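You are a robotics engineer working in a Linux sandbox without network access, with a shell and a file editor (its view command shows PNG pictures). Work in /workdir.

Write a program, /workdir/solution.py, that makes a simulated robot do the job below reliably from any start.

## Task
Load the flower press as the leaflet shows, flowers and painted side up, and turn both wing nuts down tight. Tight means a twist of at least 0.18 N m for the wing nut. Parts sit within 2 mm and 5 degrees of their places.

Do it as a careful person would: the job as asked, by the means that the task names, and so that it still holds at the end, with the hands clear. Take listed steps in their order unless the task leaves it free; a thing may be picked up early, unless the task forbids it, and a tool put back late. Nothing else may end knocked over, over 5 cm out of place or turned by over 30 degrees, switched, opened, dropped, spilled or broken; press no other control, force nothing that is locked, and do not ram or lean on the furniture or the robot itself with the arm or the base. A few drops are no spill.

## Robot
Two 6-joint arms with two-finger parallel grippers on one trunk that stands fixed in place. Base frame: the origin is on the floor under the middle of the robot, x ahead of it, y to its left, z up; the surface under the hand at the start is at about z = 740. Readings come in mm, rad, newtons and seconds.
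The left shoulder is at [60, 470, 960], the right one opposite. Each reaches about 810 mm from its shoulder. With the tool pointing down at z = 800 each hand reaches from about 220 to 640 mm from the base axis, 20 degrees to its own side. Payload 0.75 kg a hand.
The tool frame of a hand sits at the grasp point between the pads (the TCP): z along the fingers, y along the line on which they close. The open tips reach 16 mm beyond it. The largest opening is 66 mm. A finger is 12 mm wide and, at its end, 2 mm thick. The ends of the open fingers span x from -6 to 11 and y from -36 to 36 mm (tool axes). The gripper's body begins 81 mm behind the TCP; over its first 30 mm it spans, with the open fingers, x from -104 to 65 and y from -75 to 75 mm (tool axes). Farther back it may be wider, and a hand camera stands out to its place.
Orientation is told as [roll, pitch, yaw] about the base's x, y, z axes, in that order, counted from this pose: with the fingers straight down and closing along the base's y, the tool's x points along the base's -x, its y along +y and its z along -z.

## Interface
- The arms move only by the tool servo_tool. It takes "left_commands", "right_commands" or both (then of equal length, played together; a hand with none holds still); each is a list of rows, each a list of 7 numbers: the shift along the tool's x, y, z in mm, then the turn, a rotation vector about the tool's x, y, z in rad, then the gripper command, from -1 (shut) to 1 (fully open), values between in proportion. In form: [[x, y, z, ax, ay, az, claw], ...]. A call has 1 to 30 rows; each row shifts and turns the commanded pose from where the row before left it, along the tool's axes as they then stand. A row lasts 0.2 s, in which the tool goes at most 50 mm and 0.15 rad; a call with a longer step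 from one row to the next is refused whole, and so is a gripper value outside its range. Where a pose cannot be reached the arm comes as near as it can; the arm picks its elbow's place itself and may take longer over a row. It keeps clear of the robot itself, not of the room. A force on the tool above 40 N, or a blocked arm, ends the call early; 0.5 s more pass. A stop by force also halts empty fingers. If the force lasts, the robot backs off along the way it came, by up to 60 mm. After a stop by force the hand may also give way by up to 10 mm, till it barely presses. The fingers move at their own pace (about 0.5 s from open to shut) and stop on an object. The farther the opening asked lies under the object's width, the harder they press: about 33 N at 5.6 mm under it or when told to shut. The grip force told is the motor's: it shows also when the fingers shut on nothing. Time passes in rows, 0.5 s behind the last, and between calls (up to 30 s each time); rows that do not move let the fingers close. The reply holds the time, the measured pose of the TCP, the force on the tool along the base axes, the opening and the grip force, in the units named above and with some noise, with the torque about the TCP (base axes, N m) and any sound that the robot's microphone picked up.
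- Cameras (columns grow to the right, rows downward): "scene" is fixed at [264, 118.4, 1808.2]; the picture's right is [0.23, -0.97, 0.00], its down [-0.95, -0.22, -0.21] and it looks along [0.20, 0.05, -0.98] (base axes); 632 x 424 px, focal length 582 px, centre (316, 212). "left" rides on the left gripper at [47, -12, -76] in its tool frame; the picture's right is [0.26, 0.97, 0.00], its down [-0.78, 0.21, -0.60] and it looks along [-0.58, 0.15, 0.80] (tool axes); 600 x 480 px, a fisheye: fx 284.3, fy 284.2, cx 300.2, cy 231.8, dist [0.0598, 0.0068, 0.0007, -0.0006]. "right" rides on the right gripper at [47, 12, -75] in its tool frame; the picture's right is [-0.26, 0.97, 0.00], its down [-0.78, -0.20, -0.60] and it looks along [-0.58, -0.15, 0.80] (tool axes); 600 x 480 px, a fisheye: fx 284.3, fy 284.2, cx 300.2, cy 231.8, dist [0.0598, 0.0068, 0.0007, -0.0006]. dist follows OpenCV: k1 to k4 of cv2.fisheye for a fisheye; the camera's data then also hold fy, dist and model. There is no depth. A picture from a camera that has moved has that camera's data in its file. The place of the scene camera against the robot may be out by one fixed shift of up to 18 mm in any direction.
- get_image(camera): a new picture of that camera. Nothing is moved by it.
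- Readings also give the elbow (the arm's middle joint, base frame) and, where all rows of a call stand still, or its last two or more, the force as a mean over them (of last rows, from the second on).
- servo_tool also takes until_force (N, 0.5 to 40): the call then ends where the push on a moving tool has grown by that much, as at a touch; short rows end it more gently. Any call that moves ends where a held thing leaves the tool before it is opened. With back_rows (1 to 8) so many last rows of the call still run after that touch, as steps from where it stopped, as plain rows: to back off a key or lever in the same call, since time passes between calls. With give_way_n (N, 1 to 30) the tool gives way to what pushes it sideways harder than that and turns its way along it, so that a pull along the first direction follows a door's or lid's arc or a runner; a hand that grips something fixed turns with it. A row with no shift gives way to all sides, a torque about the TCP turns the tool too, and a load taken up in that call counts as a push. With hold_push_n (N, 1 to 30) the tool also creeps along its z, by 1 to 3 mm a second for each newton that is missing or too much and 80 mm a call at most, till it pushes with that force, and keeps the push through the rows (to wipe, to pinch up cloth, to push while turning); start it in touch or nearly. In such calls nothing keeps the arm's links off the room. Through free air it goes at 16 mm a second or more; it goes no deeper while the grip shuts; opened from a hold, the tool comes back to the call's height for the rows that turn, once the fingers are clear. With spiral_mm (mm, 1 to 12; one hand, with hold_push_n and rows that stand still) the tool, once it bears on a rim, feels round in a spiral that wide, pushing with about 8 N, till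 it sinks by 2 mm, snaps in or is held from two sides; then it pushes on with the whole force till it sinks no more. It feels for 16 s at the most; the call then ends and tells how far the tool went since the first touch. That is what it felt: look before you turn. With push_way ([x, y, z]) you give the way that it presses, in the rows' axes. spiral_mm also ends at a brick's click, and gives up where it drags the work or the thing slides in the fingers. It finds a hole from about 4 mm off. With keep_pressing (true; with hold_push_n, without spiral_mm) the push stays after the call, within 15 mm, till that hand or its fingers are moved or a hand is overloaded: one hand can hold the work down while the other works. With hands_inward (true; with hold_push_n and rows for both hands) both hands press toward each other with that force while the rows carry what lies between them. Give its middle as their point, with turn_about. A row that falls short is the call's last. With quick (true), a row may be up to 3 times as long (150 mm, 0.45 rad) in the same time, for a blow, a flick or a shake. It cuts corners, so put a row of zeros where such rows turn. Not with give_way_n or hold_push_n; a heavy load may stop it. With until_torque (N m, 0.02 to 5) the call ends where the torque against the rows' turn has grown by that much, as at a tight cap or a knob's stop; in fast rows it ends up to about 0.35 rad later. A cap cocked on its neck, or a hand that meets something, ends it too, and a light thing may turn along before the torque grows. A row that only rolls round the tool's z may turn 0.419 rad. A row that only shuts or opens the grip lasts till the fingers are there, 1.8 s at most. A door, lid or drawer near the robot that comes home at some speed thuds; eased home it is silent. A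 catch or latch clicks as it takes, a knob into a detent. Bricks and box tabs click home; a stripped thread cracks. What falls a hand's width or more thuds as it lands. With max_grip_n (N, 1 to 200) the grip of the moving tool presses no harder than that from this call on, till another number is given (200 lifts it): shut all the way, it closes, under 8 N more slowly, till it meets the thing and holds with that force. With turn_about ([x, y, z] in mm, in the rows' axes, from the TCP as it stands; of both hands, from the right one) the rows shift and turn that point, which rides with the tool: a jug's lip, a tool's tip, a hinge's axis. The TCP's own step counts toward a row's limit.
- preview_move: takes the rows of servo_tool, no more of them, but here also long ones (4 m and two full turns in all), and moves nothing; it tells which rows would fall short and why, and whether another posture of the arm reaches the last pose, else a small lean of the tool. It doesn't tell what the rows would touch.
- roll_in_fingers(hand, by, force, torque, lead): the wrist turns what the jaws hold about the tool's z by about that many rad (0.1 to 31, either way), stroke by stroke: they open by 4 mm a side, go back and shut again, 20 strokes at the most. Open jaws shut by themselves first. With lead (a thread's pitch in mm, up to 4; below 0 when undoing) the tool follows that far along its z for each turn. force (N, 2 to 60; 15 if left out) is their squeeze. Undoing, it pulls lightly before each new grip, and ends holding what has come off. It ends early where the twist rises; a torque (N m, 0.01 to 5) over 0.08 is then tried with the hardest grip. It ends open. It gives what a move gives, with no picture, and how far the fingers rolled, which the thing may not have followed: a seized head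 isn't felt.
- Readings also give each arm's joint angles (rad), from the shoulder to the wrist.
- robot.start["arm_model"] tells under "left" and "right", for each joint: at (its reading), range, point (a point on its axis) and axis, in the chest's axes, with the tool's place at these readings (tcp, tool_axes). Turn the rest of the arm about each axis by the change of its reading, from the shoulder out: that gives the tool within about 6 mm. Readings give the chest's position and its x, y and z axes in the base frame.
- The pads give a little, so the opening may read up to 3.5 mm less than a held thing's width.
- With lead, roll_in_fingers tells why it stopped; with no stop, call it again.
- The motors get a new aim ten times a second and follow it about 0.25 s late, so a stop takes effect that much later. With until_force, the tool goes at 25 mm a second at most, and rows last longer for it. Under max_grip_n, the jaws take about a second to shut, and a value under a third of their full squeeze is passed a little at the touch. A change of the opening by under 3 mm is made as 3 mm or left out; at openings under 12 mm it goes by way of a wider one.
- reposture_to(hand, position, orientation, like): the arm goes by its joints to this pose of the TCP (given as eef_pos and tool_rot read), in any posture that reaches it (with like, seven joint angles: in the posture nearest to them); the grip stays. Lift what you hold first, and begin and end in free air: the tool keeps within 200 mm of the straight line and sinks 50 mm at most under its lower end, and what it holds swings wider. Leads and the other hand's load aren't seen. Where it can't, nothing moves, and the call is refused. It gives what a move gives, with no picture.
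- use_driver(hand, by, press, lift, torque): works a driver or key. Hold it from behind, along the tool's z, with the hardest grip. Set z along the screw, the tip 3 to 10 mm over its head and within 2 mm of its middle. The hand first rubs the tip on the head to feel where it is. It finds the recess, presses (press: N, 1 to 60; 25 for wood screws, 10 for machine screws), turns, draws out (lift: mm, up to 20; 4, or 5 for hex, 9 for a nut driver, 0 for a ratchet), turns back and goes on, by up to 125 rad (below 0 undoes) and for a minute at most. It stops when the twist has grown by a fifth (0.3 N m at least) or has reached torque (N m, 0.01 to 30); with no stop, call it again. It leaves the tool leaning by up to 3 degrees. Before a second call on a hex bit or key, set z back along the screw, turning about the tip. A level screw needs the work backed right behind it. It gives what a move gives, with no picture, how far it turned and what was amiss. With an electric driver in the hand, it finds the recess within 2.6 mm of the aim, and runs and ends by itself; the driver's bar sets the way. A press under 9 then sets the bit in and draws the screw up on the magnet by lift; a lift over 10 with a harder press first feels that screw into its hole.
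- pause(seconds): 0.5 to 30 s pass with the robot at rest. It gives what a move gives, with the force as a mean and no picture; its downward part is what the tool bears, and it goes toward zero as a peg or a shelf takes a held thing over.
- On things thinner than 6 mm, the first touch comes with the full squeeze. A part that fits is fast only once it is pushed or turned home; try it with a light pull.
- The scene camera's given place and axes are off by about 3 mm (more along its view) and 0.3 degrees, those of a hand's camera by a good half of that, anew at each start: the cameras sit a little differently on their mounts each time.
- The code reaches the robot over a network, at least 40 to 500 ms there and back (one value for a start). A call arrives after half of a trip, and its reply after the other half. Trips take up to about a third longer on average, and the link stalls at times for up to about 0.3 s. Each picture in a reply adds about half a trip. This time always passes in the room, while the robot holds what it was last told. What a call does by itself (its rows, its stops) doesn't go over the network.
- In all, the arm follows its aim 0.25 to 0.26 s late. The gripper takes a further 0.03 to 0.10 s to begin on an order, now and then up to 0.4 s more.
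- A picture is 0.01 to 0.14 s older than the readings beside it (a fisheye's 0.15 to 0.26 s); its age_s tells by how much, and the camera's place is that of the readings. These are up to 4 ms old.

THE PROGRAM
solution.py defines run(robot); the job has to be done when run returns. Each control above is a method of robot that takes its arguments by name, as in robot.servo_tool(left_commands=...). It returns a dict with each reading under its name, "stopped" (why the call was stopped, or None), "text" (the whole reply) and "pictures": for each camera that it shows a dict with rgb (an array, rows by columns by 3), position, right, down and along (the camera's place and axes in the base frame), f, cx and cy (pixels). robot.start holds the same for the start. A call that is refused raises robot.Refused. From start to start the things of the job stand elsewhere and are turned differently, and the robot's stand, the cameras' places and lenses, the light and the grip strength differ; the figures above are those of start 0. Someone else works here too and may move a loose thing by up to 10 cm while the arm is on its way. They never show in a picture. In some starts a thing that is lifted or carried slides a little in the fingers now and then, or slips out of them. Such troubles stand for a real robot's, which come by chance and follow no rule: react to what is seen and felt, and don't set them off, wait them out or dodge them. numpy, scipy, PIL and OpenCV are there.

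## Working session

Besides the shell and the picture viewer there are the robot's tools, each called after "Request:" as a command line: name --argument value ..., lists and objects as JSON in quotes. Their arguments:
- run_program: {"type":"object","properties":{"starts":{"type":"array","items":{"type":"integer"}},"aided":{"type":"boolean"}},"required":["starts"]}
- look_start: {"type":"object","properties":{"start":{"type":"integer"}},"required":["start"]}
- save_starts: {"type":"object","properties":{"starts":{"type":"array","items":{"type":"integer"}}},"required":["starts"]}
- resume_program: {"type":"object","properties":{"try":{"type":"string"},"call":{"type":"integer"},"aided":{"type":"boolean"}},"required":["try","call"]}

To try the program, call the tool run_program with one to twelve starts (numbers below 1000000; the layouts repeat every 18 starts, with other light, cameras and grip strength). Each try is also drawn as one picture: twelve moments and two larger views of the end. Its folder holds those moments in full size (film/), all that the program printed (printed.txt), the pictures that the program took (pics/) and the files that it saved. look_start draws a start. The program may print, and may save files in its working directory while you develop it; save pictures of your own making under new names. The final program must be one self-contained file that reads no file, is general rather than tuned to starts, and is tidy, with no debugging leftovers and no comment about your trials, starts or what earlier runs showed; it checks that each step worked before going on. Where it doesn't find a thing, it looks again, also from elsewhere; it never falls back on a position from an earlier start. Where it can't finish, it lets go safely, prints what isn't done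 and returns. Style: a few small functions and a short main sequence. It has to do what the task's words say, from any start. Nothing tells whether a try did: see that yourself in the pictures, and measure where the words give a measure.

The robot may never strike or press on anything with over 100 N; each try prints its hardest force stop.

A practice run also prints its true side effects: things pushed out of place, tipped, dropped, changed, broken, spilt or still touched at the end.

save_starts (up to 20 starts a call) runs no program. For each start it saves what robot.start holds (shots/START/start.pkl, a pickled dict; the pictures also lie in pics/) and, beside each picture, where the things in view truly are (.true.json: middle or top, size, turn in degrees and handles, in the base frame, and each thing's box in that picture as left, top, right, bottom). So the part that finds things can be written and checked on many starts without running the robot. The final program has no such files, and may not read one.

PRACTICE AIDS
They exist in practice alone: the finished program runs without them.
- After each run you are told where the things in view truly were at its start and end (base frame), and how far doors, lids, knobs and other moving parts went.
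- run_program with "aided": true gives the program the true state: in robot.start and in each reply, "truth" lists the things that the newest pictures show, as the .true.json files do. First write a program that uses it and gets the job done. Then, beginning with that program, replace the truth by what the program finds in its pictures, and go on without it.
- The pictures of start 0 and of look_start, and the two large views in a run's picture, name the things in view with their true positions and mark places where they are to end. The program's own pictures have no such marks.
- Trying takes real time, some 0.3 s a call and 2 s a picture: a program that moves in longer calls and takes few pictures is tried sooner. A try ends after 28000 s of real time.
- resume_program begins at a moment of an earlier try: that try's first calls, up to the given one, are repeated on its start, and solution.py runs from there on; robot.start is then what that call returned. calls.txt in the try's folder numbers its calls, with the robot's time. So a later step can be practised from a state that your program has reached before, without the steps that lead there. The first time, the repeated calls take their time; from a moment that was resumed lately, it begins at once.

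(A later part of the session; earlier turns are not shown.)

```bash
cd /workdir; cat src/a_geom.py src/a0_const.py src/c_see.py
```

```text
from collections import Counter
from contextlib import suppress
from itertools import product

import cv2
import numpy as np
from scipy.spatial.transform import Rotation

inv = np.linalg.inv
norm = np.linalg.norm


def frame(R=np.eye(3), p=(0, 0, 0)):
    M = np.eye(4)
    M[:3, :3], M[:3, 3] = R, p
    return M


def shift(x=0, y=0, z=0):
    return frame(p=(x, y, z))


def turn(axis, angle):
    c, s = np.cos(angle), np.sin(angle)
    i, j = {"x": (1, 2), "y": (2, 0), "z": (0, 1)}[axis]
    M = np.eye(4)
    M[i, i], M[i, j], M[j, i], M[j, j] = c, -s, s, c
    return M


def twist(v):
    return frame(cv2.Rodrigues(np.array(v[3:], float))[0], v[:3])


def untwist(M):
    R = M[:3, :3]
    sine = np.array([R[2, 1] - R[1, 2], R[0, 2] - R[2, 0], R[1, 0] - R[0, 1]]) / 2
    return np.concatenate([M[:3, 3], sine * np.arctan2(norm(sine), (np.trace(R) - 1) / 2) / (norm(sine) + 1e-18)])


def place(M, points):
    return np.asarray(points, float) @ M[:3, :3].T + M[:3, 3]


def flat(x, y, z, yaw):
    return shift(x, y, z) @ turn("z", yaw)


def heading(M):
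    return np.arctan2(M[1, 0], M[0, 0])


DOWN = turn("y", np.pi)
SHOULDER = {"left": np.array([60., 470, 960]), "right": np.array([60., -470, 960])}
UPPER, BEND, FORE, HAND = 305.82, 0.19547, 300., 199.75


def forward(side, q):
    """Pose of the TCP for the six joint angles."""
    return (shift(*SHOULDER[side]) @ turn("z", q[0]) @ turn("y", q[1] + BEND) @ shift(z=UPPER)
            @ turn("y", q[2] - BEND) @ shift(z=FORE) @ turn("z", q[3]) @ turn("y", q[4])
            @ turn("z", q[5]) @ shift(z=HAND))


def inverse(side, M):
    """Joint angles for a pose of the TCP; a pose out of reach gives a straight elbow."""
    w = M[:3, 3] - HAND * M[:3, 2] - SHOULDER[side]
    elbow = np.arccos(np.clip((w @ w - UPPER ** 2 - FORE ** 2) / (2 * UPPER * FORE), -1, 1))
    waist = np.arctan2(w[1], w[0])
    lean = np.arctan2(norm(w[:2]), w[2]) - np.arctan2(FORE * np.sin(elbow), UPPER + FORE * np.cos(elbow))
    W = (turn("z", waist) @ turn("y", lean + elbow)).T @ M
    return np.array([waist, lean - BEND, elbow + BEND, np.arctan2(W[1, 2], W[0, 2]),
                     np.arccos(np.clip(W[2, 2], -1, 1)), np.arctan2(W[2, 1], -W[2, 0])])
TABLE = 740.
BOLTS, BOLT_LENGTH = (-70, 70), 48
LOOSE = (20, 20, 20, .2, .2, .2)
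THICKNESS = {"pad": 4, "daisy": 3, "violet": 3, "fern": 3, "board": 12, "base": 14}
MOUNT = {side: frame(Rotation.from_euler("xyz", (-36.65, 0, 90 + 14.83 * s), degrees=True).as_matrix(), (47.1, 12.55 * s, -75.75))
         for side, s in (("left", -1), ("right", 1))}
FINGER = np.array([(7., 0, 16), (-2, 0, 16), (7, 4, 15), (-17, 0, -54), (20, 0, -60), (30, 28, -59), (-36, 41, -81)])
METAL = (.27, .14)
CONTRAST = np.array([(200, -200, 0), (65, 65, -130), (25, 25, 25)], np.float32)
WING = np.array([(5.7, 1.4), (11.3, 3.4), (17, 10.3), (16.3, 17.2), (11.6, 17.8), (8.9, 16.3), (5.3, 8.6)])
RESTING = {"pad": TABLE + 18, "daisy": TABLE + 17, "violet": TABLE + 17, "fern": TABLE + 17, "base": TABLE + 14}
BAND = np.array([3, 18, 6, 3.2, 4.5, 3.9]) * 1e-3
SOFTNESS = np.array([0, 1, .36, 1.12, .49, 1])
ERRORS = np.array([.02, .015, .015, .04, .03, .05] + [1.5] * 3 + [.004] * 3 + [2.5] * 3 + [.012] * 2)
TRUNK, CLEAR, CELL = 201., 850., 2.5
SHELL = np.array([(x * a, y * b, z) for x, y, z in ((14, 62, -60), (25, 25, -162)) for a in (1, -1) for b in (1, -1)] + [(-94, 0, -149), (56, 0, -80)])
PINCH = np.array([2.5, 0, 11])
LAYERS = ("pad", "daisy", "pad", "violet", "pad", "fern", "pad", "board")
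TIGHT, STROKES = .65, 12
RIDGE = TABLE + 16
STANCES = {"nut": [shift(z=z) @ turn("y", pitch) @ turn("z", roll) @ shift(z=-9) for z, pitch, roll in
                   ((9, 0, 0), (7, 1.57, 0), (7, 1.57, .34), (7, 1.57, -.34), (5.6, 2.08, 0))],
           "washer": [shift(z=z) @ turn("y", pitch) for z, pitch in ((2, 0), (6, 0), (16, 0), (4, .25), (10, .6), (12, .95))]}
SMALL_SLACK = {"nut": (3, 3, 1, .02, .02, .1), "washer": (3, 3, 1, .05, .05, .01)}
STACK = sum(THICKNESS[kind] for kind in LAYERS)
FORCE = {"pad": 10, "daisy": 8, "violet": 8, "fern": 8, "board": 25, "base": 200, "washer": 200, "nut": 25}
FAIR = {"pad": .6, "daisy": .6, "violet": .6, "fern": .6, "board": .6, "base": .45, "washer": .42, "nut": .45}


# ---------------------------------------------------------------- pictures

class View:
    """A picture of a hand camera, and the camera's pose in the frame in which things are sought."""

    def __init__(self, picture, mount, joints, opening):
        self.joints, self.pose = joints, mount
        self.focal, self.centre = np.array([picture["f"], picture["fy"]]), np.array([picture["cx"], picture["cy"]])
        self.lens = np.r_[picture["dist"][::-1], 1]
        self.clear = self.free_of_fingers(picture["rgb"].shape[:2], opening)
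        rgb = cv2.GaussianBlur(picture["rgb"].astype(np.float32), (0, 0), .6) + 2
        r, g, b = cv2.split(rgb)
        table = (g > .97 * r) & (g > 1.1 * b) & (g > 50) & (self.clear > 0)
        self.rgb = rgb / np.median(rgb[table] if table.any() else rgb.reshape(-1, 3), 0)

    def free_of_fingers(self, shape, opening):
        rows, columns = np.indices(shape)
        clear = (np.hypot(columns - self.centre[0], rows - self.centre[1]) < 340) & (rows < 410)
        clear = clear.astype(np.uint8)
        share = np.linspace(0, 1, 6)[:, None, None, None]
        hull = (FINGER[:, None] * share + FINGER * (1 - share)).reshape(-1, 3) + (0, opening / 2, 0)
        for sign in (1, -1):
            cv2.fillConvexPoly(clear, cv2.convexHull(self.pixels(np.eye(4), hull * (1, sign, 1)).astype(np.int32)), 0)
        return cv2.erode(clear, np.ones((7, 7), np.uint8)).astype(np.float32)

    def pixels(self, pose, points):
        p = place(inv(self.pose) @ pose, points)
        off_axis = np.hypot(p[..., 0], p[..., 1]) + 1e-9
        angle = np.arctan2(off_axis, p[..., 2])
        return p[..., :2] * (angle * np.polyval(self.lens, angle ** 2) / off_axis)[..., None] * self.focal + self.centre

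    def colours(self, pose, points):
        """For a 2-D array of points: tint (red and blue, against the table's), brightness and whether seen."""
        pixels = self.pixels(pose, points)
        rgb = sample(self.rgb, pixels)
        return tint_of(rgb), rgb[..., 1], sample(self.clear, pixels) > .99


def tint_of(rgb):
    return np.log((rgb[..., ::2] + 1e-3) / (rgb[..., 1:2] + 1e-3))


def grid(half_x, half_y, step):
    x, y = np.meshgrid(np.arange(-half_x, half_x + step / 2, step), np.arange(-half_y, half_y + step / 2, step))
    return np.dstack([x, y, 0 * x])


def sample(image, pixels):
    return cv2.remap(image, pixels.astype(np.float32), None, cv2.INTER_LINEAR)


def ring(centre, radius, count):
    """Outline of a level circle: rows of point, tangent and weight."""
    a = np.linspace(0, 2 * np.pi, count, endpoint=False)
    return np.c_[centre + radius * np.c_[np.cos(a), np.sin(a), 0 * a], -np.sin(a), np.cos(a), 0 * a, 1 + 0 * a]


def line(start, end, count, weight=1.):
    way = np.subtract(end, start, dtype=float)
    return np.c_[start + np.outer((np.arange(count) + .5) / count, way), np.tile([*way / norm(way), weight], (count, 1))]


def slab(eye, thickness):
    """Outline of a plate whose top is at z = 0; where a side shows, its edges are less distinct."""
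    corners = np.array([(1, -1), (1, 1), (-1, 1), (-1, -1), (1, -1)]) * (85, 27)
    sides = []
    for a, b in zip(corners, corners[1:]):
        shows = (eye[:2] - (a + b) / 2) @ (a + b) > 0
        for z in {-thickness * shows, 0 if thickness > 8 else -thickness * shows}:
            sides.append(line((*a, z), (*b, z), 45, .2 if shows else 1))
    return np.vstack(sides)


def plate_outline(thickness):
    return lambda eye: np.vstack([slab(eye, thickness)] + [ring((x, 0, 0), 3.7, 20) for x in BOLTS])


def bolt_outline(eye, x, low):
    """The silhouette of a bolt, anticlockwise: its flanks and the far rim of its chamfered tip."""
    away = np.array([x - eye[0], -eye[1], 0])
    sine, slant = min(3 / norm(away), 1), norm(away) / (eye[2] - BOLT_LENGTH)
    away /= norm(away)
    left, right = ((x, 0, 0) + 3 * (side * np.sqrt(1 - sine ** 2) * np.cross((0, 0, 1), away) - sine * away) for side in (1, -1))
    rim = ring((x, 0, BOLT_LENGTH - 1), 3, 40)
    outward = (rim[:, :3] - (x, 0, 0)) @ away / 3
    rim[outward * slant > 1, :3] = ring((x, 0, BOLT_LENGTH), 2, 40)[outward * slant > 1, :3]
    foot, top = (0, 0, max(low + 2.5, BOLT_LENGTH - 20)), (0, 0, BOLT_LENGTH - 1.5)
    return np.vstack([line(right + foot, right + top, 12, min(slant, 1)), rim[outward > -sine], line(left + top, left + foot, 12, min(slant, 1))])


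def bolts_outline(stack, bolts=BOLTS):
    return lambda eye: np.vstack([bolt_outline(eye, x, stack) for x in bolts])


def press_outline(stack):
    """Outline of the base, whose top is at z = 0, under a stack of some height."""
    return lambda eye: np.vstack([slab(eye, THICKNESS["base"] + stack) + (0, 0, stack, 0, 0, 0, 0), bolts_outline(stack)(eye)])


def washer_outline(eye):
    """Of each of its two walls, the rim that shows against the ground."""
    rows = np.vstack([ring(0, 9, 40), ring(0, 3.5, 20)])
    rows[:, 2] = -2 * ((rows[:, :2] @ eye[:2] > 0) == (np.arange(60) < 40))
    return rows


def nut_outline(eye):
    """Rims of the hub and of the wings: z is the nut's axis, from its foot, and y runs along the wings."""
    parts, face = [], 1.4 * np.sign(eye[0])
    for z, radius, faces in ((0, 7, eye[2] < 0), (8.3, 6, eye[2] > 8.3)):
        rim = ring((0, 0, z), radius, 24)
        parts += [rim, ring((0, 0, z), 3.4, 16)] if faces else [rim[rim[:, :2] @ eye[:2] > 0]]
    for side in (1, -1):
        for (y, z), (y2, z2) in zip(WING, WING[1:]):
            shows = (z2 - z) * (side * eye[1] - y) > (y2 - y) * (eye[2] - z)
            parts += [line((x, side * y, z), (x, side * y2, z2), 5, .5 if shows else 1) for x in (face, -face)[:1 + shows]]
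    rows = np.vstack(parts)
    sight = eye - rows[:, :3]
    x, y, z = (rows[:, :3] + np.arange(1, 26.)[:, None, None] * sight / norm(sight, axis=1, keepdims=True)).T
    hub = (abs(np.hypot(x, y) - 5) < 1.7 - z / 8.3) & (abs(z - 4.15) < 4)
    wing = (abs(x) < 1.2) & np.all([(z2 - z1) * (abs(y) - y1) < (y2 - y1) * (z - z1) for (y1, z1), (y2, z2) in zip(WING, np.roll(WING, -1, 0))], 0)
    return rows[~np.any(hub | wing, 1)]


OUTLINES = {kind: plate_outline(thickness) for kind, thickness in THICKNESS.items()}
OUTLINES.update(base=press_outline(0), washer=washer_outline, nut=nut_outline)


def project(view, pose, outline):
    """The rows of an outline, their pixels and the directions along them in the picture."""
    rows = outline((inv(pose) @ view.pose)[:3, 3])
    pixels = view.pixels(pose, rows[:, :3])
    along = view.pixels(pose, rows[:, :3] + .1 * rows[:, 3:6]) - pixels
    return rows, pixels, along / (norm(along, axis=1, keepdims=True) + 1e-12)


def trace(view, pose, outline, radius):
    """Finds the edge across each point of an outline, within so many pixels."""
    rows, pixels, along = project(view, pose, outline)
    across = along[:, ::-1] * (-1, 1)
    steps = np.arange(-radius - 1, radius + 1.1, .5)
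    spots = pixels[:, None] + across[:, None] * steps[:, None]
    profile = sum(sample(view.rgb, spots + k * along[:, None]) for k in (-1, 0, 1)) @ CONTRAST.T / 3
    slope = norm(profile[:, 2:] - profile[:, :-2], axis=2)
    best = np.argmax(slope[:, 1:-1] * np.exp(-.5 * (steps[2:-2] / radius) ** 2), 1)
    a, b, c = (slope[np.arange(len(rows)), best + k] for k in range(3))
    offset = steps[2 + best] + .5 * np.clip(.5 * (a - c) / np.minimum(a - 2 * b + c, -1e-6), -1, 1)
    seen = sample(view.clear, spots).min(1) > .99
    return rows[seen, :3], (pixels + across * offset[:, None])[seen], across[seen], rows[seen, 6], b[seen] > 4


def fit(view, guess, outline, slack, radii=(12, 8, 5, 3, 2, 2), pivot=None):
    """Moves a pose until its outline lies on the picture's edges; slack is how far it may shift and turn about a pivot.

    Gives the pose, its information matrix and the share of the visible outline that was matched.
    """
    pivot = guess if pivot is None else pivot
    change, prior, attached = np.zeros(6), np.diag(1 / np.square(slack)), inv(pivot) @ guess

    def misses(change):
        return ((view.pixels(pivot @ twist(change) @ attached, points) - edge) * across).sum(1)

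    for radius in radii:
        points, edge, across, worth, found = trace(view, pivot @ twist(change) @ attached, outline, radius)
        slopes = np.stack([misses(change + 1e-4 * e) - misses(change - 1e-4 * e) for e in np.eye(6)], 1) / 2e-4
        for _ in range(3):
            miss = misses(change)
            pull = slopes.T * worth * found / (1 + (miss / (.2 * radius)) ** 2) * (2 / radius) ** 2
            information = pull @ slopes
            change = change - np.linalg.solve(information + prior, pull @ miss + prior @ change)
    return pivot @ twist(change) @ attached, information, worth[found & (abs(misses(change)) < .8)].sum() / (worth.sum() + 8)


def any_edge(view, spots, across):
    step = np.square((sample(view.rgb, spots + 1.5 * across) - sample(view.rgb, spots - 1.5 * across)) @ CONTRAST.T).sum(2)
    return step / (step + 150)


def outer_edge(view, spots, across):
    """Whether the ground's tint ends just here, as it does at no shadow and at no glint."""
    ground, outer, inner = (tint_of(sample(view.rgb, spots + k * across)) for k in (12, 2, -2))
    return np.exp(-np.square(norm(outer - ground, axis=2) / .15)) - np.exp(-np.square(norm(inner - ground, axis=2) / .15))


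def evidence(view, pose, outline, offsets, judge):
    """How much edge a picture shows along an outline, for each of many small shifts of its pose."""
    rows, pixels, along = project(view, pose, outline)
    slopes = [view.pixels(shift(*e) @ pose, rows[:, :3]) - pixels for e in np.eye(3)]
    worth = rows[:, 6] * (sample(view.clear, pixels[None])[0] > .99)
    return judge(view, pixels + np.tensordot(offsets, slopes, 1), along[:, ::-1] * (-1, 1)) @ worth / (worth.sum() + 8)


def seek(view, guesses, outline, slack, span, pivot=None, judge=any_edge, tries=8, radii=(3, 2, 2)):
    """Slides some guesses by up to span mm, level or in a pivot's x and y, and gives the best fit of the likeliest."""
    step = min(norm(guesses[0][:3, 3] - view.pose[:3, 3]) / 150, span / 6)
    offsets = grid(span, span, step).reshape(-1, 3) @ (np.eye(3) if pivot is None else pivot[:3, :3].T)
    scores = np.array([evidence(view, guess, outline, offsets, judge) for guess in guesses])
    fits = []
    for _ in range(tries):
        which, where = np.unravel_index(scores.argmax(), scores.shape)
        scores[which, norm(offsets - offsets[where], axis=1) < 2.1 * step] = 0
        start = shift(*offsets[where]) @ guesses[which]
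        fits.append(fit(view, start, outline, slack, radii, shift(*start[:3, 3]) if pivot is None else pivot))
    return max(fits, key=lambda found: found[2])
```

```bash
cd /workdir; cat src/d_find.py src/e_arm.py
```

```text
# ---------------------------------------------------------------- finding things

class Thing:
    """A part of the press: its kind, its pose, the information matrix of that pose and how well its outline matched."""

    def __init__(self, kind, pose, information=None, matched=0, stack=0, ground=TABLE):
        self.kind, self.pose, self.information, self.matched = kind, pose, information, matched
        self.stack, self.ground = stack, ground

    def outline(self, eye):
        return (press_outline(self.stack) if self.stack else OUTLINES[self.kind])(eye)

    def spot(self):
        """The point 10 mm above its ground about which a wing nut or a washer lies."""
        return np.r_[place(self.pose, BOUNDS[self.kind].mean(0))[:2], self.ground + 10]

    def covers(self, point, margin=0):
        if self.kind in STANCES:
            return norm((point - self.spot())[:2]) < 15
        return np.all(abs(place(inv(self.pose), point)[:2]) < BOUNDS[self.kind][0, :2] + margin)


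def standing(pose):
    """A fitted pose of the base, set level on the table with its x axis to the left."""
    return flat(*pose[:2, 3], RESTING["base"], heading(pose) % np.pi)


def unrolled(pose):
    """A wing nut's pose; if it lies, then turned about its axis until its wings are level."""
    return pose @ turn("z", np.arctan(pose[2, 1] / pose[2, 0])) if pose[2, 2] < .7 else pose


def spot_shapes(mask, seen, step, inner, outer, least):
    """Places and turns at which a map's mask fills one shape and is empty in a rim around it, best first."""
    size = int(norm(outer, axis=1).max() / step) + 1
    angles = np.radians(np.arange(0, 180, 6))
    scores = []
    for angle in angles:
        kernels = np.zeros((2, 2 * size + 1, 2 * size + 1), np.float32)
        for kernel, corners in zip(kernels, (inner, outer)):
            corners = corners @ turn("z", angle)[:2, :2].T / step + size
            cv2.fillPoly(kernel, [np.round(corners * 16).astype(np.int32)], 1, shift=4)
        kernels[1] -= cv2.dilate(kernels[0], np.ones((5, 5), np.uint8))
        filled, spilt = (cv2.filter2D(np.where(seen, mask, unknown).astype(np.float32), -1, kernel / kernel.sum())
                         for kernel, unknown in zip(kernels, (.6, .3)))
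        scores.append(filled - spilt)
    best, which = np.max(scores, 0), np.argmax(scores, 0)
    peaks = np.argwhere((best > least) & (best == cv2.dilate(best, np.ones((size | 1, size | 1), np.uint8))))
    return [(tuple(p), angles[which[tuple(p)]]) for p in sorted(peaks, key=lambda p: -best[tuple(p)])]


def box(half_x, half_y):
    return np.array([(1., 1), (-1, 1), (-1, -1), (1, -1)]) * (half_x, half_y)


def has_bolts(view, pose, stack=0):
    """Whether metal shows where the bolts would stand, on a top that is in view and of another colour."""
    bolts, _, seen = view.colours(pose, [[(bolt, 0, z) for z in np.linspace(max(stack + 3, 10), 45, 18)] for bolt in BOLTS])
    top, _, shown = view.colours(pose @ shift(z=stack), grid(81, 21, 6))
    return (np.sum((norm(bolts - METAL, axis=2) < .17) & seen) > max(.6 * seen.sum(), 10)
            and np.mean((norm(top - METAL, axis=2) > .15) & (norm(top, axis=2) > .17) & shown) > .5)


def kind_of_plate(view, pose):
    """Tells a plate by the colour of its margin, its flowers and its bolts or holes; None if it is no plate."""
    points = grid(81, 23, 1)
    tint, light, seen = view.colours(pose, points)
    x, y = abs(points[..., 0]), abs(points[..., 1])
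    if seen.mean() < .65:
        return None
    margin = seen & (y > 19)
    red, blue = ground = np.median(tint[margin], 0)
    flowers = tint[seen & (x < 55) & (y < 16) & (norm(tint - ground, axis=2) > .25)]
    holes = [light[seen & (np.hypot(points[..., 0] - b, y) < 2.5)] for b in BOLTS]
    holes = [np.median(hole) < .82 * np.median(light[margin]) for hole in holes if len(hole) > 15]
    plain = len(flowers) < 300
    if plain and red > .3 and blue < 0 and has_bolts(view, pose):
        return "base"
    if not holes or not all(holes):
        return None
    if plain:
        return "pad" if red > .3 and blue < 0 else None
    if blue > 0:
        return "fern" if red > .25 else "daisy"
    return "violet" if np.median(flowers[:, 1]) > .4 else "board"


def table_map(view, height, step):
    """The table below a view as a map: its points, their tint, and which of them are well seen."""
    span = min(1.7 * (view.pose[2, 3] - TABLE), 450)
    points = grid(span, span, step) + (*view.pose[:2, 3], height)
    tint, _, seen = view.colours(np.eye(4), points)
    seen &= (norm(points - view.pose[:3, 3], axis=2) < 2 * (view.pose[2, 3] - TABLE)) & (abs(points[..., 0] - 520) < 330) & (abs(points[..., 1]) < 760)
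    x, y, width, height = cv2.boundingRect(seen.astype(np.uint8))
    part = np.s_[max(y - 20, 0):y + height + 20, max(x - 20, 0):x + width + 20]
    return points[part], tint[part], seen[part]


def oblongs(view, height, half_x=85, half_y=27):
    """Places and turns of the oblongs of some size that stand out from the table."""
    points, tint, seen = table_map(view, height, 2.5)
    shapes = spot_shapes(norm(tint, axis=2) > .2, seen, 2.5, box(half_x - 3, half_y - 3), box(half_x + 11, half_y + 11), .42)
    return [(*points[at][:2], yaw) for at, yaw in shapes]


def find_press(view, stack):
    """The base, standing level with a stack of some height on it."""
    found = []
    for x, y, yaw in oblongs(view, RESTING["base"] + stack / 2):
        guesses = [flat(x, y, RESTING["base"], yaw + more) for more in (-.05, 0, .05)]
        pose, information, matched = seek(view, guesses, press_outline(stack), (15, 15, 1, .003, .003, .2), 12, radii=(6, 3, 2, 2))
        if matched > .6 and has_bolts(view, pose, stack):
            found.append(Thing("base", standing(pose), information, matched, stack))
    return found


def find_plates(view):
    plates = []
    for x, y, yaw in oblongs(view, TABLE + 16):
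        pose = fit(view, flat(x, y, TABLE + 16, yaw), OUTLINES["pad"], LOOSE)[0]
        kind = kind_of_plate(view, pose)
        if kind:
            level = flat(x, y, RESTING.get(kind, TABLE + 12), heading(pose))
            pose, information, matched = max((fit(view, start, OUTLINES[kind], LOOSE, (8, 5, 3, 2, 2)) for start in (pose, level)), key=lambda found: found[2])
            if matched > (.6 if kind == "base" else .7) and all(norm(pose[:3, 3] - other.pose[:3, 3]) > 30 for other in plates):
                plates.append(Thing(kind, pose, information, matched))
    return plates


def metal_spots(view, ground=TABLE):
    """Small patches of metal that lie at some height within the table's bounds: their areas and places."""
    points, tint, seen = table_map(view, ground + 10, 1.25)
    bare = (norm(tint, axis=2) < .17) & seen
    metal = (norm(tint - METAL, axis=2) < .15) & seen & ~bare
    radius = norm(grid(32.5, 32.5, 1.25), axis=2)
    area = cv2.filter2D(metal * 1., -1, np.clip(1 - (radius / 20) ** 2, 0, 1)) - cv2.filter2D(np.where(seen, metal, .1), -1, 1. * (abs(radius - 27) < 5))
    within = cv2.erode(bare.astype(np.uint8), np.ones((11, 11), np.uint8))
    if within.any():
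        cv2.fillConvexPoly(within, cv2.convexHull(cv2.findNonZero(within)), 1)
    peaks = (area > 25) & (area == cv2.dilate(area, np.ones((21, 21), np.uint8))) & (within > 0) & (abs(points[..., 0] - 473) < 257)
    return list(zip(area[peaks], points[peaks]))


def turn_washer(view, pose):
    """A washer's pose with the y axis where fingers find room: across the ridge that bears it, or else beside the ridge."""
    if pose[2, 2] < .985:
        return pose @ turn("z", np.arctan2(pose[2, 1], pose[2, 0]))
    yaw = next((yaw for *rest, yaw in oblongs(view, TABLE + 4, 39, 20) if norm(rest - pose[:2, 3]) < 60), 0)
    return flat(*pose[:3, 3], yaw + np.pi / 2 * (pose[2, 3] > RIDGE - 5))


def metal_share(view, kind, pose):
    """How much of a washer, a standing nut's hub or a lying nut's wings shows as metal while the ground about it does not."""
    def share(points):
        tint, _, seen = view.colours(np.eye(4), points[None])
        return np.mean((norm(tint - METAL, axis=2) < .2) & (norm(tint, axis=2) > .12) & seen)

    wings = np.array([(0, side * y, z) for y, z in (WING + WING.mean(0)) / 2 for side in (1, -1)])
    body = ring(0, 6.2, 24) if kind == "washer" else ring((0, 0, 8), 4.7, 24) if pose[2, 2] > .7 else wings
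    points = place(pose, body[:, :3])
    return share(points) * min(1.3 - share(ring(points.mean(0), 24, 24)[:, :3]), 1)


def small_guesses(view, spot, kind):
    """The ways in which a wing nut or a washer may lie about a spot 10 mm above its ground, fitted to a near view."""
    for stance in STANCES[kind]:
        step = 10 if kind == "nut" else 30 if stance[2, 2] < 1 else 360
        guesses = [flat(*spot - (0, 0, 10), yaw) @ stance for yaw in np.radians(np.arange(0, 360, step))]
        pose, _, matched = seek(view, guesses, OUTLINES[kind], SMALL_SLACK[kind], 8, tries=5)
        matched *= metal_share(view, kind, pose)
        if matched > .3:
            yield Thing(kind, pose, matched=matched, ground=spot[2] - 10)


def confirm_small(view, guesses):
    """The guess that a view from another side bears out best; None if it bears out none."""
    for thing in guesses:
        pose, _, matched = seek(view, [thing.pose], thing.outline, SMALL_SLACK[thing.kind], 4, tries=3)
        thing.matched = np.sqrt(thing.matched * matched * metal_share(view, thing.kind, pose))
    thing = max(guesses, key=lambda thing: thing.matched)
    if thing.matched > .43:
        thing.pose = turn_washer(view, thing.pose) if thing.kind == "washer" else unrolled(thing.pose)
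        return thing


def washer_on(view, seat):
    """The pose of a washer that lies flat near a seat, and how well it shows."""
    pose, _, matched = seek(view, [seat], lambda eye: washer_outline(eye)[:40], (1, 1, 1, .003, .003, .01), 6)
    note("seated", (inv(seat) @ pose)[:3, 3], round(matched, 2), round(metal_share(view, "washer", pose), 2))
    record("fit", "washer", pose)
    return pose, matched * metal_share(view, "washer", pose)


def nut_on(view, seat, heights=(0, 3, 6)):
    """The pose of a wing nut that stands at one of some heights above a seat, and how well it shows."""
    guesses = [seat @ flat(0, 0, z, yaw) for z in heights for yaw in np.arange(0, np.pi, .1)]
    pose, _, matched = seek(view, guesses, nut_outline, (1, 1, 1, .01, .01, .1), 5)
    note("nut", (inv(seat) @ pose)[:3, 3].round(1), round(heading(pose), 2), round(matched, 2))
    record("fit", "nut", pose)
    return pose, matched


# ---------------------------------------------------------------- the arms

class Trouble(Exception):
    """A step did not work."""


def must(chosen, what):
    if chosen is None:
        raise Trouble(f"found no way to take {what}")
    return chosen


def sag(q):
    """How far each soft joint's aim has to lead it to bear the arm's weight."""
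    def energy(q):
        return 9.4 * forward("left", q)[2, 2] + 13.3 * np.cos(q[1] + q[2]) + 18.3 * np.cos(q[1] + BEND)
    return SOFTNESS * [energy(q + 1e-3 * e) - energy(q) for e in np.eye(6)]


class Rig:
    """The robot and its newest readings."""

    def __init__(self, robot):
        self.robot, self.reply = robot, robot.start

    def call(self, control, **arguments):
        self.reply = getattr(self.robot, control)(**arguments)
        return self.reply["stopped"]


class Arm:
    """One arm, steered by its joints. Poses are true ones: the readings plus the offsets found by calibrate."""

    def __init__(self, rig, side):
        self.rig, self.side, self.sign = rig, side, 1 if side == "left" else -1
        self.sightings, self.claw = [], 1.
        self.load = self.grasp = self.held = None
        self.band = BAND
        self.adjust(0 * ERRORS)
        self.aim = self.joints() + sag(self.joints())

    def read(self, name):
        return self.rig.reply[f"{self.side}_{name}"]

    def joints(self):
        return inverse(self.side, frame(Rotation.from_euler("xyz", self.read("tool_rot")).as_matrix(), self.read("eef_pos")) @ DOWN)

    def adjust(self, errors):
        """Sets the errors of the joints' zeros, of the camera's mount and of the arm's own mount."""
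        self.errors = errors
        self.offsets, camera, stand = np.split(errors * ERRORS, [6, 12])
        self.mount = MOUNT[self.side] @ twist(camera)
        self.stand = shift(*SHOULDER[self.side]) @ twist([*stand, 0]) @ shift(*-SHOULDER[self.side])

    def tool(self, joints):
        return self.stand @ forward(self.side, joints + self.offsets)

    def solve(self, pose):
        return inverse(self.side, inv(self.stand) @ pose) - self.offsets

    def pose(self):
        return self.tool(self.joints())

    def reaches(self, pose, elbow=.33):
        """Whether a pose lies within the joints' ranges and clear of the robot's body."""
        q = self.solve(pose)
        x, _, z = place(forward(self.side, q), SHELL).T
        return (q[1] < 1.19 and q[2] > BEND + elbow and abs(q[3]) < 2.8 and .2 < q[4] < 2.1 and abs(q[5]) < 2.9
                and np.min(x + .5 * np.maximum(z - 806, 0)) > TRUNK)

    def send(self, aims, **options):
        """Plays joint aims, one per row; tells why it was stopped, if it was."""
        poses = [forward(self.side, q) for q in [self.aim, *aims]]
        rows = [[*untwist(inv(a) @ b).tolist(), self.claw] for a, b in zip(poses, poses[1:])]
        for first in range(0, len(rows), 30):
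            stopped = self.rig.call("servo_tool", **{self.side + "_commands": rows[first:first + 30]}, **options)
            if stopped or "out of reach" in self.rig.reply["text"]:
                note("stopped", self.side, stopped, [t for t in self.rig.reply["text"].split("\n") if "out of reach" in t])
                self.aim = self.joints()
                return stopped or "out of reach"
        self.aim = aims[-1]

    def move(self, goal, straight=False, pace=1., touching=False, **options):
        """Goes to a pose, leading every joint by its friction and its sag."""
        start, end = self.joints(), self.solve(goal)
        here = self.pose()
        spin = untwist(inv(here) @ goal) * (0, 0, 0, 1, 1, 1)

        def between(t):
            if straight:
                return self.solve(shift(*t * (goal - here)[:3, 3]) @ here @ twist(t * spin))
            return start + t * (end - start)

        poses = [forward(self.side, between(t)) for t in np.linspace(0, 1, 9)]
        steps = np.array([untwist(inv(a) @ b) for a, b in zip(poses, poses[1:])])
        count = int(8 * max(norm(steps[:, :3], axis=1).max() / 32, norm(steps[:, 3:], axis=1).max() / .1) / pace) + 1
        way = [between(t) for t in np.linspace(0, 1, count + 1)]
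        senses = np.clip(np.diff(way, axis=0) * count / .003, -1, 1)
        leads = [self.band * sense + sag(q) for sense, q in zip(senses, way[1:])]
        aims = [start + leads[0]] + [q + lead for q, lead in zip(way[1:], leads)]
        first = int(np.abs(aims[0] - self.aim).max() / .045) + 1
        aims = [self.aim + (aims[0] - self.aim) * k / first for k in range(1, first)] + aims
        stopped = self.send(aims + [aims[-1]] * 2 + [end + sag(end)], **options)
        if not stopped and not touching:
            error = np.clip(self.joints() - end, -.03, .03)
            self.aim = self.aim + .3 * error
            self.band = np.clip(self.band - .25 * error * np.trunc(senses[-1]), .5 * BAND, 2 * BAND)
        record("move", self.side, start, end, self.joints(), self.band, touching, self.read("contact_force"))
        return stopped

    def settle(self, goal, within=1.5, **options):
        """Goes to a pose and corrects until the tool is within so many mm of it."""
        for _ in range(5):
            stopped = self.move(goal, **options)
            if stopped or norm(untwist(inv(goal) @ self.pose()) * (1, 1, 1, 60, 60, 60)) < within:
                return stopped

    def roll(self, aim, end, step, **options):
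        """Rolls the last joint alone to an angle, in steps of that size, while the others keep to an aim."""
        angles = np.linspace(self.aim[5], end, int(abs(end - self.aim[5]) / step) + 2)
        return self.send([np.r_[aim[:5], angle] for angle in angles], **options)

    def grip(self, opening, force=200):
        """Sets the fingers and gives their opening."""
        self.claw = opening / 33 - 1
        self.send([self.aim] * (6 if opening == 0 else 3), max_grip_n=force)
        return self.read("width")

    def holds(self):
        return self.load and self.grasp.fits(self.read("width"))

    def look(self):
        picture = self.rig.robot.get_image(camera=self.side)["pictures"][self.side]
        view = self.posed(View(picture, self.mount, self.joints(), self.read("width")))
        record("pic", self.side, "", picture, view.joints, self.read("width"), view.pose, self.mount)
        return view

    def posed(self, view):
        view.pose = self.tool(view.joints) @ self.mount
        return view

    def remember(self, view, plate):
        """Keeps the sight of a level plate for calibrate."""
        if plate.kind in RESTING:
            sight = inv(view.pose) @ plate.pose
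            floor = [.15 + norm(sight[:3, 3]) / 1500] * 3 + [.001] * 3
            spread = inv(plate.information + np.diag(1 / np.square(LOOSE))) + np.diag(np.square(floor))
            self.sightings.append((plate.kind, view.joints, sight, np.linalg.cholesky(inv(spread)).T))


def calibrate(arms):
    """Finds the arms' errors with which all sights of the level plates agree."""
    plates, sights, n = [], [], len(ERRORS)
    for number, arm in enumerate(arms):
        for kind, q, sight, weight in arm.sightings:
            M = arm.tool(q) @ arm.mount @ sight
            same = [i for i, (k, x, y, _) in enumerate(plates) if k == kind and norm(M[:2, 3] - (x, y)) < 40]
            if not same:
                plates.append((kind, *M[:2, 3], heading(M)))
            owner = same[0] if same else len(plates) - 1
            columns = np.r_[n * number + np.arange(n), n * len(arms) + 3 * owner + np.arange(3)]
            sights.append((columns, (arm, plates[owner], q, sight, weight)))

    def miss(x, arm, plate, q, sight, weight):
        arm.adjust(x[:n])
        seen = arm.tool(q) @ arm.mount @ sight
        px, py, yaw = plate[1:] + x[n:] * (30, 30, .2)
        yaw += np.pi * np.round((heading(seen) - yaw) / np.pi)
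        return weight @ untwist(inv(seen) @ flat(px, py, RESTING[plate[0]], yaw))

    x = np.concatenate([arm.errors for arm in arms] + [np.zeros(3 * len(plates))])
    for tolerance in (100, 30, 10, 5, 3, 3, 3):
        normal, pull = np.eye(len(x)), x.copy()
        for columns, sight in sights:
            r = miss(x[columns], *sight)
            slopes = np.stack([miss(x[columns] + 1e-4 * e, *sight) - r for e in np.eye(n + 3)], 1) / 1e-4
            trust = 1 / (1 + r @ r / tolerance ** 2)
            normal[np.ix_(columns, columns)] += trust * slopes.T @ slopes
            pull[columns] += trust * slopes.T @ r
        x -= np.linalg.solve(normal, pull)
    note("calibrated", len(sights), len(plates), x[:n * len(arms)].round(1), np.percentile([norm(miss(x[c], *s)) for c, s in sights], [50, 80, 100]))
    for number, arm in enumerate(arms):
        arm.adjust(x[n * number:n * number + n])
```

```bash
cd /workdir; cat src/f_survey.py src/g_plan.py
```

```text
# ---------------------------------------------------------------- the survey

def hand(x, y, z, yaw=0., tilt=0.):
    """Tool pose; yaw is where its camera looks, and a negative tilt points the fingers that way too."""
    return flat(x, y, z, yaw) @ DOWN @ turn("y", tilt)


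def bearing(arm, point):
    return np.arctan2(*(point[:2] - SHOULDER[arm.side][:2])[::-1])


class Job:
    """Both arms, and what is known of the table."""

    def __init__(self, robot):
        self.rig = Rig(robot)
        self.arms = [Arm(self.rig, "left"), Arm(self.rig, "right")]
        self.things, self.busy, self.table = [], list(self.arms), Table()
        self.site, self.layers, self.washers, self.strokes, self.tight = None, [], [], {}, []
        self.mishaps, self.dice = 0, np.random.default_rng(0)

    def use(self, arm):
        """Parks the other arm at its side of the table."""
        for other in self.busy:
            if other is not arm:
                rise(other, 880)
                other.move(hand(330, 470 * other.sign, 980))
        self.busy = [arm]
        return arm

    def missing(self):
        """The kinds of the things that should lie on the table and are not listed."""
        kinds = ["base", *LAYERS[len(self.layers):], *["washer"] * (2 - len(self.washers)), *["nut"] * (2 - len(self.strokes))]
        return Counter(kinds) - Counter(thing.kind for thing in self.things)

    @property
    def press(self):
        return must(next(iter(self.all("base")), None), "the base")

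    def stack(self):
        return sum(THICKNESS[kind] for kind in self.layers)

    def all(self, *kinds):
        return [thing for thing in self.things if thing.kind in kinds]


def aloft(arm, pose, height=CLEAR):
    """A pose raised to a height, and drawn toward the shoulder as far as that takes."""
    inward = flat(0, 0, 0, bearing(arm, pose[:3, 3]))[:3, 0] * -1
    for back in range(0, 200, 5):
        raised = shift(*back * inward + (0, 0, max(height - pose[2, 3], 0))) @ pose
        if arm.solve(raised)[2] > BEND + .25:
            break
    return raised


def rise(arm, height=CLEAR):
    if arm.pose()[2, 3] < height - 8:
        return arm.move(aloft(arm, arm.pose(), height), straight=True, pace=.6)


def travel(arm, goal, height=CLEAR):
    """Goes to a pose over the top of all that is on the table."""
    stopped = rise(arm, height) or arm.move(aloft(arm, goal, height))
    if stopped or goal[2, 3] < height and arm.move(goal, straight=True, pace=.6) not in (None, "out of reach"):
        raise Trouble("the arm was stopped on its way")


SWEEPS = ([(420, y, -90, tilt) for y, tilt in ((120, -20), (110, 0), (210, 0), (330, 0), (460, 0), (590, 0), (700, 0))],
          [(x, y, 0, 0) for x, y in ((270, 560), (400, 560), (540, 500), (520, 260), (400, 140), (270, 120))],
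          [(x, y, -70, tilt) for x, y, tilt in ((330, 60, -10), (330, 200, 0), (520, 180, -15), (560, 280, 0), (560, 400, 0), (500, 530, 0), (400, 660, 0))])


def sweep(job, arm, number):
    """Yields views of the arm's half of the table; each number gives other ones."""
    job.use(arm).grip(10)
    for x, y, yaw, tilt in SWEEPS[number]:
        travel(arm, hand(x, y * arm.sign, 1020, np.radians(yaw) * arm.sign, np.radians(tilt)))
        yield arm.look()


def circle(job, arm, point):
    """Yields near views of a point, with the hand turned and tilted in many ways."""
    job.use(arm)
    for yaw, tilt, distance in ((-1.5, 0, 110), (-.8, -.4, 130), (0, -.1, 110), (.8, .3, 140), (1.5, -.3, 110), (2.4, .5, 90)):
        for back in np.linspace(0, .5, 11):
            aim = point + back * (SHOULDER[arm.side] - point) * (1, 1, 0)
            M = hand(*aim, bearing(arm, point) + arm.sign * yaw, tilt) @ shift(z=-distance)
            if arm.reaches(M):
                arm.move(M)
                yield arm.look()
                break


def look_at(job, arm, point, distance=90):
    """A view of a point from above, from as near as the arm gets, and from another side after each mishap."""
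    poses = (hand(*point, bearing(arm, point) + yaw, tilt) @ shift(15, 0, -distance - back) for back in (0, 50, 100, 150)
             for tilt in (0, -.3, -.6, -.8) for yaw in np.roll((0, .6, -.6, 1.2, -1.2), job.mishaps))
    travel(job.use(arm), next((pose for pose in poses if arm.reaches(pose)), arm.pose()), TABLE + 130)
    return arm.look()


def look_again(arm):
    """A view of the same point with the camera on another side of the hand."""
    poses = (arm.pose() @ shift(-15) @ turn("z", roll) @ shift(15) for roll in (2.2, -2.2, 1.6, -1.6, 1, -1))
    arm.move(next(filter(arm.reaches, poses), arm.pose()))
    return arm.look()


def find_small(job, arm, point, kinds):
    """A wing nut or a washer, not listed and not on a bolt, about a point 10 mm above its ground; None if there is none."""
    job.use(arm).grip(66)
    view = look_at(job, arm, point)
    guesses = [guess for _, spot in metal_spots(view, point[2] - 10) for kind in kinds
               if norm(spot - point) < 40 and not any(thing.covers(spot) for thing in job.all(*STANCES))
               for guess in small_guesses(view, spot, kind)
               if all(norm((guess.spot() - place(press.pose, (bolt, 0, 0)))[:2]) > 7 for press in job.all("base") for bolt in BOLTS)]
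    thing = confirm_small(look_again(arm), guesses) if guesses else None
    note("small", np.array(point), sorted((round(float(g.matched), 2) for g in guesses), reverse=True)[:3], thing and (thing.kind, thing.pose[:3, 3], thing.pose[2, 2].round(2)))
    thing and record("fit", thing.kind, thing.pose)
    return thing


def look_for_small(job, views, likely):
    """Goes near some likely places and then the patches of metal on the table until all washers and wing nuts are listed."""
    spots = sorted((spot for view in views for spot in metal_spots(view)), key=lambda spot: max(spot[1][0] - 600, 0) - spot[0])
    visited = []
    for spot in likely + [spot for _, spot in spots]:
        kinds = [kind for kind in STANCES if kind in job.missing()]
        if (kinds and len(visited) < 16 and all(norm(spot - other) > 20 for other in visited)
                and not any(thing.covers(spot, 3) for thing in job.things if spot[2] < TABLE + 20)):
            visited.append(spot)
            job.things += filter(None, [find_small(job, job.arms[int(spot[1] < 0)], spot, kinds)])


def measure_press(job, view):
    """Measures the press by its outline; it may have turned about the part of it that is under the hand."""
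    press = job.press
    near = shift(np.clip(place(inv(press.pose), view.pose[:3, 3])[0], *BOLTS))
    guesses = [press.pose @ near @ turn("z", yaw) @ inv(near) for yaw in (0, -.02, .02, -.05, .05, -.1, .1, -.15, .15, -.2, .2)]
    pose, _, matched = seek(view, guesses, press.outline, (5, 5, .3 if press.stack else 1.5, .003, .003, .05), 9, radii=(5, 3, 2, 2))
    note("press", untwist(inv(press.pose) @ pose) * (1, 1, 1, 1e3, 1e3, 1e3), round(matched, 2))
    record("fit", job.stack(), pose)
    if matched < .42:
        raise Trouble("the press is not where it was")
    press.pose = standing(pose)
    return pose


def look_at_press(job, arm):
    return measure_press(job, look_at(job, arm, job.press.pose[:3, 3] + (0, 0, job.stack())))


def seat(job, view, bolt):
    """Where the top of a washer around a bolt would be, as a view shows the press."""
    return measure_press(job, view) @ shift(bolt, 0, STACK + 2)


def sides(job, bolt):
    """The arm on a bolt's side, and the other one."""
    return job.arms[::np.sign(bolt)]


def review_bolts(job):
    """Corrects the lists of the washers and wing nuts that are on the bolts; gives places on the board where more may lie."""
    for bolt in [bolt for bolt in BOLTS if bolt not in job.tight]:
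        arm = job.use(sides(job, bolt)[0])
        arm.grip(66)
        view = look_at(job, arm, place(job.press.pose, (bolt, 0, STACK)), 70)
        if bolt not in job.washers:
            job.washers += [bolt] if washer_on(view, seat(job, view, bolt))[1] > .5 else []
        elif nut_on(view, seat(job, view, bolt))[1] > FAIR["nut"]:
            job.strokes.setdefault(bolt, 0)
        else:
            job.strokes.pop(bolt, None)
    return list(place(job.press.pose, [(x, 0, STACK + 10) for x in (-60, 60, 0)]))


def list_plates(job, plates):
    """Lists the press and the best matched of some plates, each once, as far as their kinds are missing."""
    for plate in sorted(plates, key=lambda plate: (plate.kind != "base", -plate.matched)):
        if (plate.kind in job.missing() and plate.pose[0, 3] < 775
                and all(norm((plate.pose - other.pose)[:2, 3]) > 25 for other in job.all(plate.kind, "base"))):
            job.things.append(plate)


def take_stock(job, fresh=()):
    """Lists the things on the table and maps it, looking from more places while some are missing."""
    known = [thing.spot() for thing in job.all(*STANCES)]
    views, plates, job.things = [], [], []
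    for number in range(len(SWEEPS)):
        if number or not fresh:
            fresh = [view for arm in job.arms for view in sweep(job, arm, number)]
        views += fresh
        for view in fresh:
            plates += find_press(view, job.stack()) + [plate for plate in find_plates(view) if plate.kind != "base"]
        job.things = job.all(*STANCES)
        list_plates(job, plates)
        look_for_small(job, views, known + (review_bolts(job) if job.stack() == STACK and job.all("base") else []))
        note("groups", dict(job.missing()), [(t.kind, round(float(t.matched), 2), *t.pose[:3, 3].round().tolist()) for t in job.things])
        if not job.missing():
            break
    job.table = Table(views)


def study(arm, view):
    """Keeps a view's plates for calibrate, and gives them."""
    plates = [plate for plate in find_plates(view) if plate.kind in RESTING]
    for plate in plates:
        arm.remember(view, plate)
    return plates


def survey(job):
    """Calibrates both arms on the plates and lists the things on the table."""
    views, plates = [], []
    for arm in job.arms:
        for view in sweep(job, arm, 0):
            views.append((arm, view))
            plates += study(arm, view)
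        near = [plate.pose[:3, 3] for plate in plates if plate.kind != "base" and (plate.pose[1, 3] - 80) * arm.sign > 0]
        if not near:
            raise Trouble(f"the {arm.side} hand's camera shows no plate")
        for view in circle(job, arm, np.mean(near, 0)):
            study(arm, view)
        calibrate([arm])
    middle = min(plates, key=lambda plate: abs(plate.pose[1, 3]) + plate.pose[0, 3]).pose[:3, 3]
    for arm in job.arms[::-1]:
        views.append((arm, look_at(job, arm, middle, 140)))
        study(*views[-1])
    calibrate(job.arms)
    take_stock(job, [arm.posed(view) for arm, view in views])


# ---------------------------------------------------------------- planning

class Table:
    """A map of where the table is bare."""

    def __init__(self, views=()):
        self.points = grid(400, 800, CELL) + (550, 0, TABLE + 5)
        self.bare = self.points[..., 0] < 230
        for view in views:
            tint, _, seen = view.colours(np.eye(4), self.points)
            near = norm(self.points - view.pose[:3, 3], axis=2) < 2 * (view.pose[2, 3] - TABLE)
            self.bare |= seen & near & (norm(tint, axis=2) < .17)

    def cells(self, points):
        return (points[..., :2] - self.points[0, 0, :2]) / CELL

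    def heights(self, things, gone=()):
        """Height of the top of whatever stands on each cell."""
        heights = np.where(self.bare, TABLE, TABLE + 19).astype(np.float32)
        for thing in [*gone, *(thing for thing in things if thing not in gone)]:
            corners = place(thing.pose, BOUNDS[thing.kind])
            outline = cv2.convexHull(np.round(self.cells(corners)).astype(np.int32))
            cv2.fillConvexPoly(heights, outline, TABLE if thing in gone else corners[:, 2].max())
        return heights

    def under(self, heights, points):
        return sample(heights, self.cells(points)[None])[0]


def block(half_x, half_y, low, high):
    return np.array([(*corner, z) for corner in box(half_x, half_y) for z in (low, high)])


BOUNDS = {kind: block(87, 29, -thickness, 0) for kind, thickness in THICKNESS.items()}
BOUNDS.update(base=block(89, 31, -14, BOLT_LENGTH), washer=block(9, 9, -2, 0), nut=block(9, 19, -2, 19))
BODY = np.array([(x, y, z) for xs, half, z in (((-22, 0, 22), 78, -70), ((40, 58), 22, -68), ((66,), 22, -80), ((-104, -90, -75, -60), 35, -86))
                 for x in xs for y in np.linspace(-half, half, half // 7 + 1)])


def fingers(opening):
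    return np.array([(x, side * (opening / 2 + y), z) for z, (left, right), thick in
                     ((16, (-2.5, 7.5), 2), (8, (-5, 10), 5), (0, (-8, 12), 7), (-20, (-16, 16), 14), (-55, (-32, 32), 24))
                     for x in np.linspace(left, right, 3) for y in (0, thick) for side in (1, -1)])


class Grasp:
    """A way to hold a thing: the tool's pose in the thing's frame, the width held, and how little it is liked."""

    def __init__(self, point, width, cost, yaw=0, tilt=0, lean=0):
        yaw, tilt, lean = np.radians([yaw, tilt, lean])
        self.pose = flat(*point, yaw) @ DOWN @ turn("y", tilt) @ turn("x", lean) @ shift(*-PINCH)
        self.width, self.opening, self.cost = width, min(width + 12, 66), cost
        self.fingers = fingers(self.opening)

    def fits(self, width):
        return -4 < width - self.width < 2


def grasps(thing):
    if thing.kind == "base" and thing.stack < STACK:
        return [Grasp((bolt, 0, max(thing.stack + 13, 30)), 6, (tilt / 25) ** 2, yaw, -tilt)
                for bolt in BOLTS for yaw in range(0, 360, 15) for tilt in (0, 15, 30, 42, 52)]
    if thing.kind == "washer":
        scope = 90 if thing.pose[2, 3] < thing.ground + 3.5 else 30
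        return [Grasp((0, 0, 0), 18, (tilt / 15) ** 2 + 3 * abs(yaw) / scope, flip + yaw, -tilt)
                for flip in (0, 180) for yaw in range(-scope, scope + 1, 15) for tilt in (0, 10, 20, 30, 40, -20, -40)]
    if thing.kind == "nut":
        return ([Grasp((0, 0, 12), 33, 0, flip, tilt) for flip in (0, 180) for tilt in range(-160, 161, 5)]
                + [Grasp((0, 0, 6), 11, 4, yaw, 0, lean) for lean in (90, -90) for yaw in range(0, 360, 5)])
    z = thing.stack - min(THICKNESS[thing.kind] / 2, 4)
    return [Grasp((-end * x, 0, z), 54, cost + (tilt / 15) ** 2 + abs(lean) / 2, 90 - 90 * end, -tilt, lean)
            for x, cost in ((28, 0), (14, .5), (60, 1)) for end in (1, -1) for tilt in (0, 10, 20, 28, 36, 44) for lean in (0, 8, -8)]


def strain(job, arm, pose, grasp, heights):
    """How awkward a pose of the hand is; infinite where it is out of reach or its body meets something."""
    body, tips = place(pose, BODY), place(pose, grasp.fingers)
    if tips[:, 2].min() < TABLE or np.any(body[:, 2] < np.maximum(job.table.under(heights, body) + 6, TABLE + 13)) or not arm.reaches(pose):
        return np.inf
    q, tops = arm.solve(pose), np.minimum(job.table.under(heights, tips), RESTING["base"] + max(job.stack(), 6))
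    return .03 * np.maximum(tops - tips[:, 2], 0).sum() + max(abs(q[5]) - 2, 0) * 3 + max(BEND + .8 - q[2], 0) * 2 + 1 - abs(pose[2, 2])


def swings_clear(arm, thing, grasp, goal):
    """Whether a load stays off the robot's body and above the things on the table on its way to a goal."""
    start, end = (arm.solve(aloft(arm, pose @ grasp.pose)) for pose in (thing.pose, goal))
    way = np.vstack([place(arm.tool(q) @ inv(grasp.pose), BOUNDS[thing.kind]) for q in np.linspace(start, end, 9)])
    return way[:, 0].min() > TRUNK and way[:, 2].min() > TABLE + 45


def plan(job, things, goals, choices=grasps):
    """The best arm, thing, grasp and goal; goals gives pairs of a cost and a pose for a thing. Mishaps vary the choice."""
    best, least = None, np.inf
    for thing in things:
        heights, picks = job.table.heights(job.things, [thing]), []
        for grasp in choices(thing):
            lift = max(thing.ground + 1.5 - place(thing.pose @ grasp.pose, grasp.fingers)[:, 2].min(), 0)
            grasp.pose = inv(thing.pose) @ shift(z=lift) @ thing.pose @ grasp.pose
            cost = grasp.cost + .2 * lift - 5 * (thing.ground > TABLE + 20) + job.mishaps * job.dice.random() / 2
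            picks += [(cost + strain(job, arm, thing.pose @ grasp.pose, grasp, heights), arm, grasp) for arm in job.arms if lift < 7]
        ends = sorted(goals(thing), key=lambda end: end[0])
        for cost, arm, grasp in sorted(picks, key=lambda pick: pick[0]):
            for extra, goal in ends:
                if cost + extra >= least - .05:
                    break
                total = cost + extra + strain(job, arm, goal @ grasp.pose, grasp, heights)
                if total < least and swings_clear(arm, thing, grasp, goal):
                    best, least = (arm, thing, grasp, goal), total
    note("plan", best and (best[0].side, best[1].kind, best[1].pose[:3, 3].round(), best[2].cost, round(least, 1), best[3][:3, 3].round()))
    return best


def room(job, gone, more=()):
    """A function that tells how far points of the table are from anything that stands on it."""
    bare = job.table.heights([*job.things, *more], gone) <= TABLE
    distance = cv2.distanceTransform(cv2.medianBlur(bare.astype(np.uint8), 3), cv2.DIST_L2, 5) * CELL
    return lambda points: job.table.under(distance, np.array(points))


def end_hold(arm, press):
    """A pose in which an arm holds the loaded press by the end on its side, leaning outward; None if there is none."""
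    end = np.sign(press[1, 0]) * arm.sign
    poses = (press @ Grasp((75 * end, 0, STACK - 3), 54, 0, 90 + 90 * end, -tilt).pose for tilt in (45, 49, 42))
    return next((pose for pose in poses if arm.reaches(pose)), None)


def workable(job, press):
    """Whether each arm reaches the bolt on its side and can hold its end of the press."""
    bolts = place(press, [(bolt, 0, 0) for bolt in BOLTS])
    return all(norm((bolts - SHOULDER[arm.side])[:, :2], axis=1).min() < 565 and end_hold(arm, press) is not None for arm in job.arms)


def work_places(job, gone):
    """Poses for the base with their costs, the best of each turn: on bare table, near both arms and with room to drift."""
    distance, places = room(job, gone), []
    for yaw in (0, -.1, .1, -.2, .2, -.3, .3, -.4, .4):
        options = []
        for x, y in product(range(257, 400, 4), range(-90, 91, 15)):
            pose = flat(x, y, RESTING["base"], np.pi / 2 + yaw)
            gap = distance(place(pose, grid(85, 27, 9).reshape(-1, 3))).min()
            if gap > 4 and workable(job, shift(-2) @ pose):
                far = np.array([norm((place(pose, (bolt, 0, 0)) - shoulder)[:2]) for bolt in BOLTS for shoulder in SHOULDER.values()])
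                tight = sum(not workable(job, shift(-drift) @ pose) for drift in (6, 10, 14))
                options.append((max(35 - gap, 0) / 8 + 10 / gap + np.maximum(far - 590, 0).sum() / 20 + tight / 2
                                + abs(x - 277) / 100 + abs(y) / 100 + 2 * abs(yaw), pose))
        places += sorted(options, key=lambda option: option[0])[:2]
    return sorted(places, key=lambda option: option[0])


def nut_places(job, nut, upright, arms):
    """Poses on bare table, out of the press's way and near one of some arms, in which a nut may be put down."""
    distance = room(job, [nut], [Thing("base", job.site)])
    spots = grid(90, 345, 15).reshape(-1, 3) + (370, 0, TABLE)
    far = np.min([norm((spots - SHOULDER[arm.side])[:, :2], axis=1) for arm in arms], 0)
    costs = np.maximum(90 - distance(spots), 0) / 15 + norm(spots - nut.pose[:3, 3], axis=1) / 400 + np.maximum(far - 480, 0) / 40
    chosen = []
    for i in np.argsort(costs):
        if len(chosen) < 8 and far[i] < 575 and distance(spots[i:i + 1]) > 30 and all(norm(spots[i] - spots[j]) > 70 for j in chosen):
            chosen.append(i)
    if upright:
        stances = [(lean ** 2 * 12, shift(z=7 * abs(np.sin(lean))) @ turn("y", lean)) for lean in (0, -.2, .2, -.4, .4, -.55, .55)]
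    else:
        stances = [(0, shift(-9, 0, 7) @ turn("y", np.pi / 2))]
    return [(costs[i] + cost, flat(*spots[i], yaw) @ stance) for i in chosen for yaw in np.radians(np.arange(0, 360, 45)) for cost, stance in stances]
```

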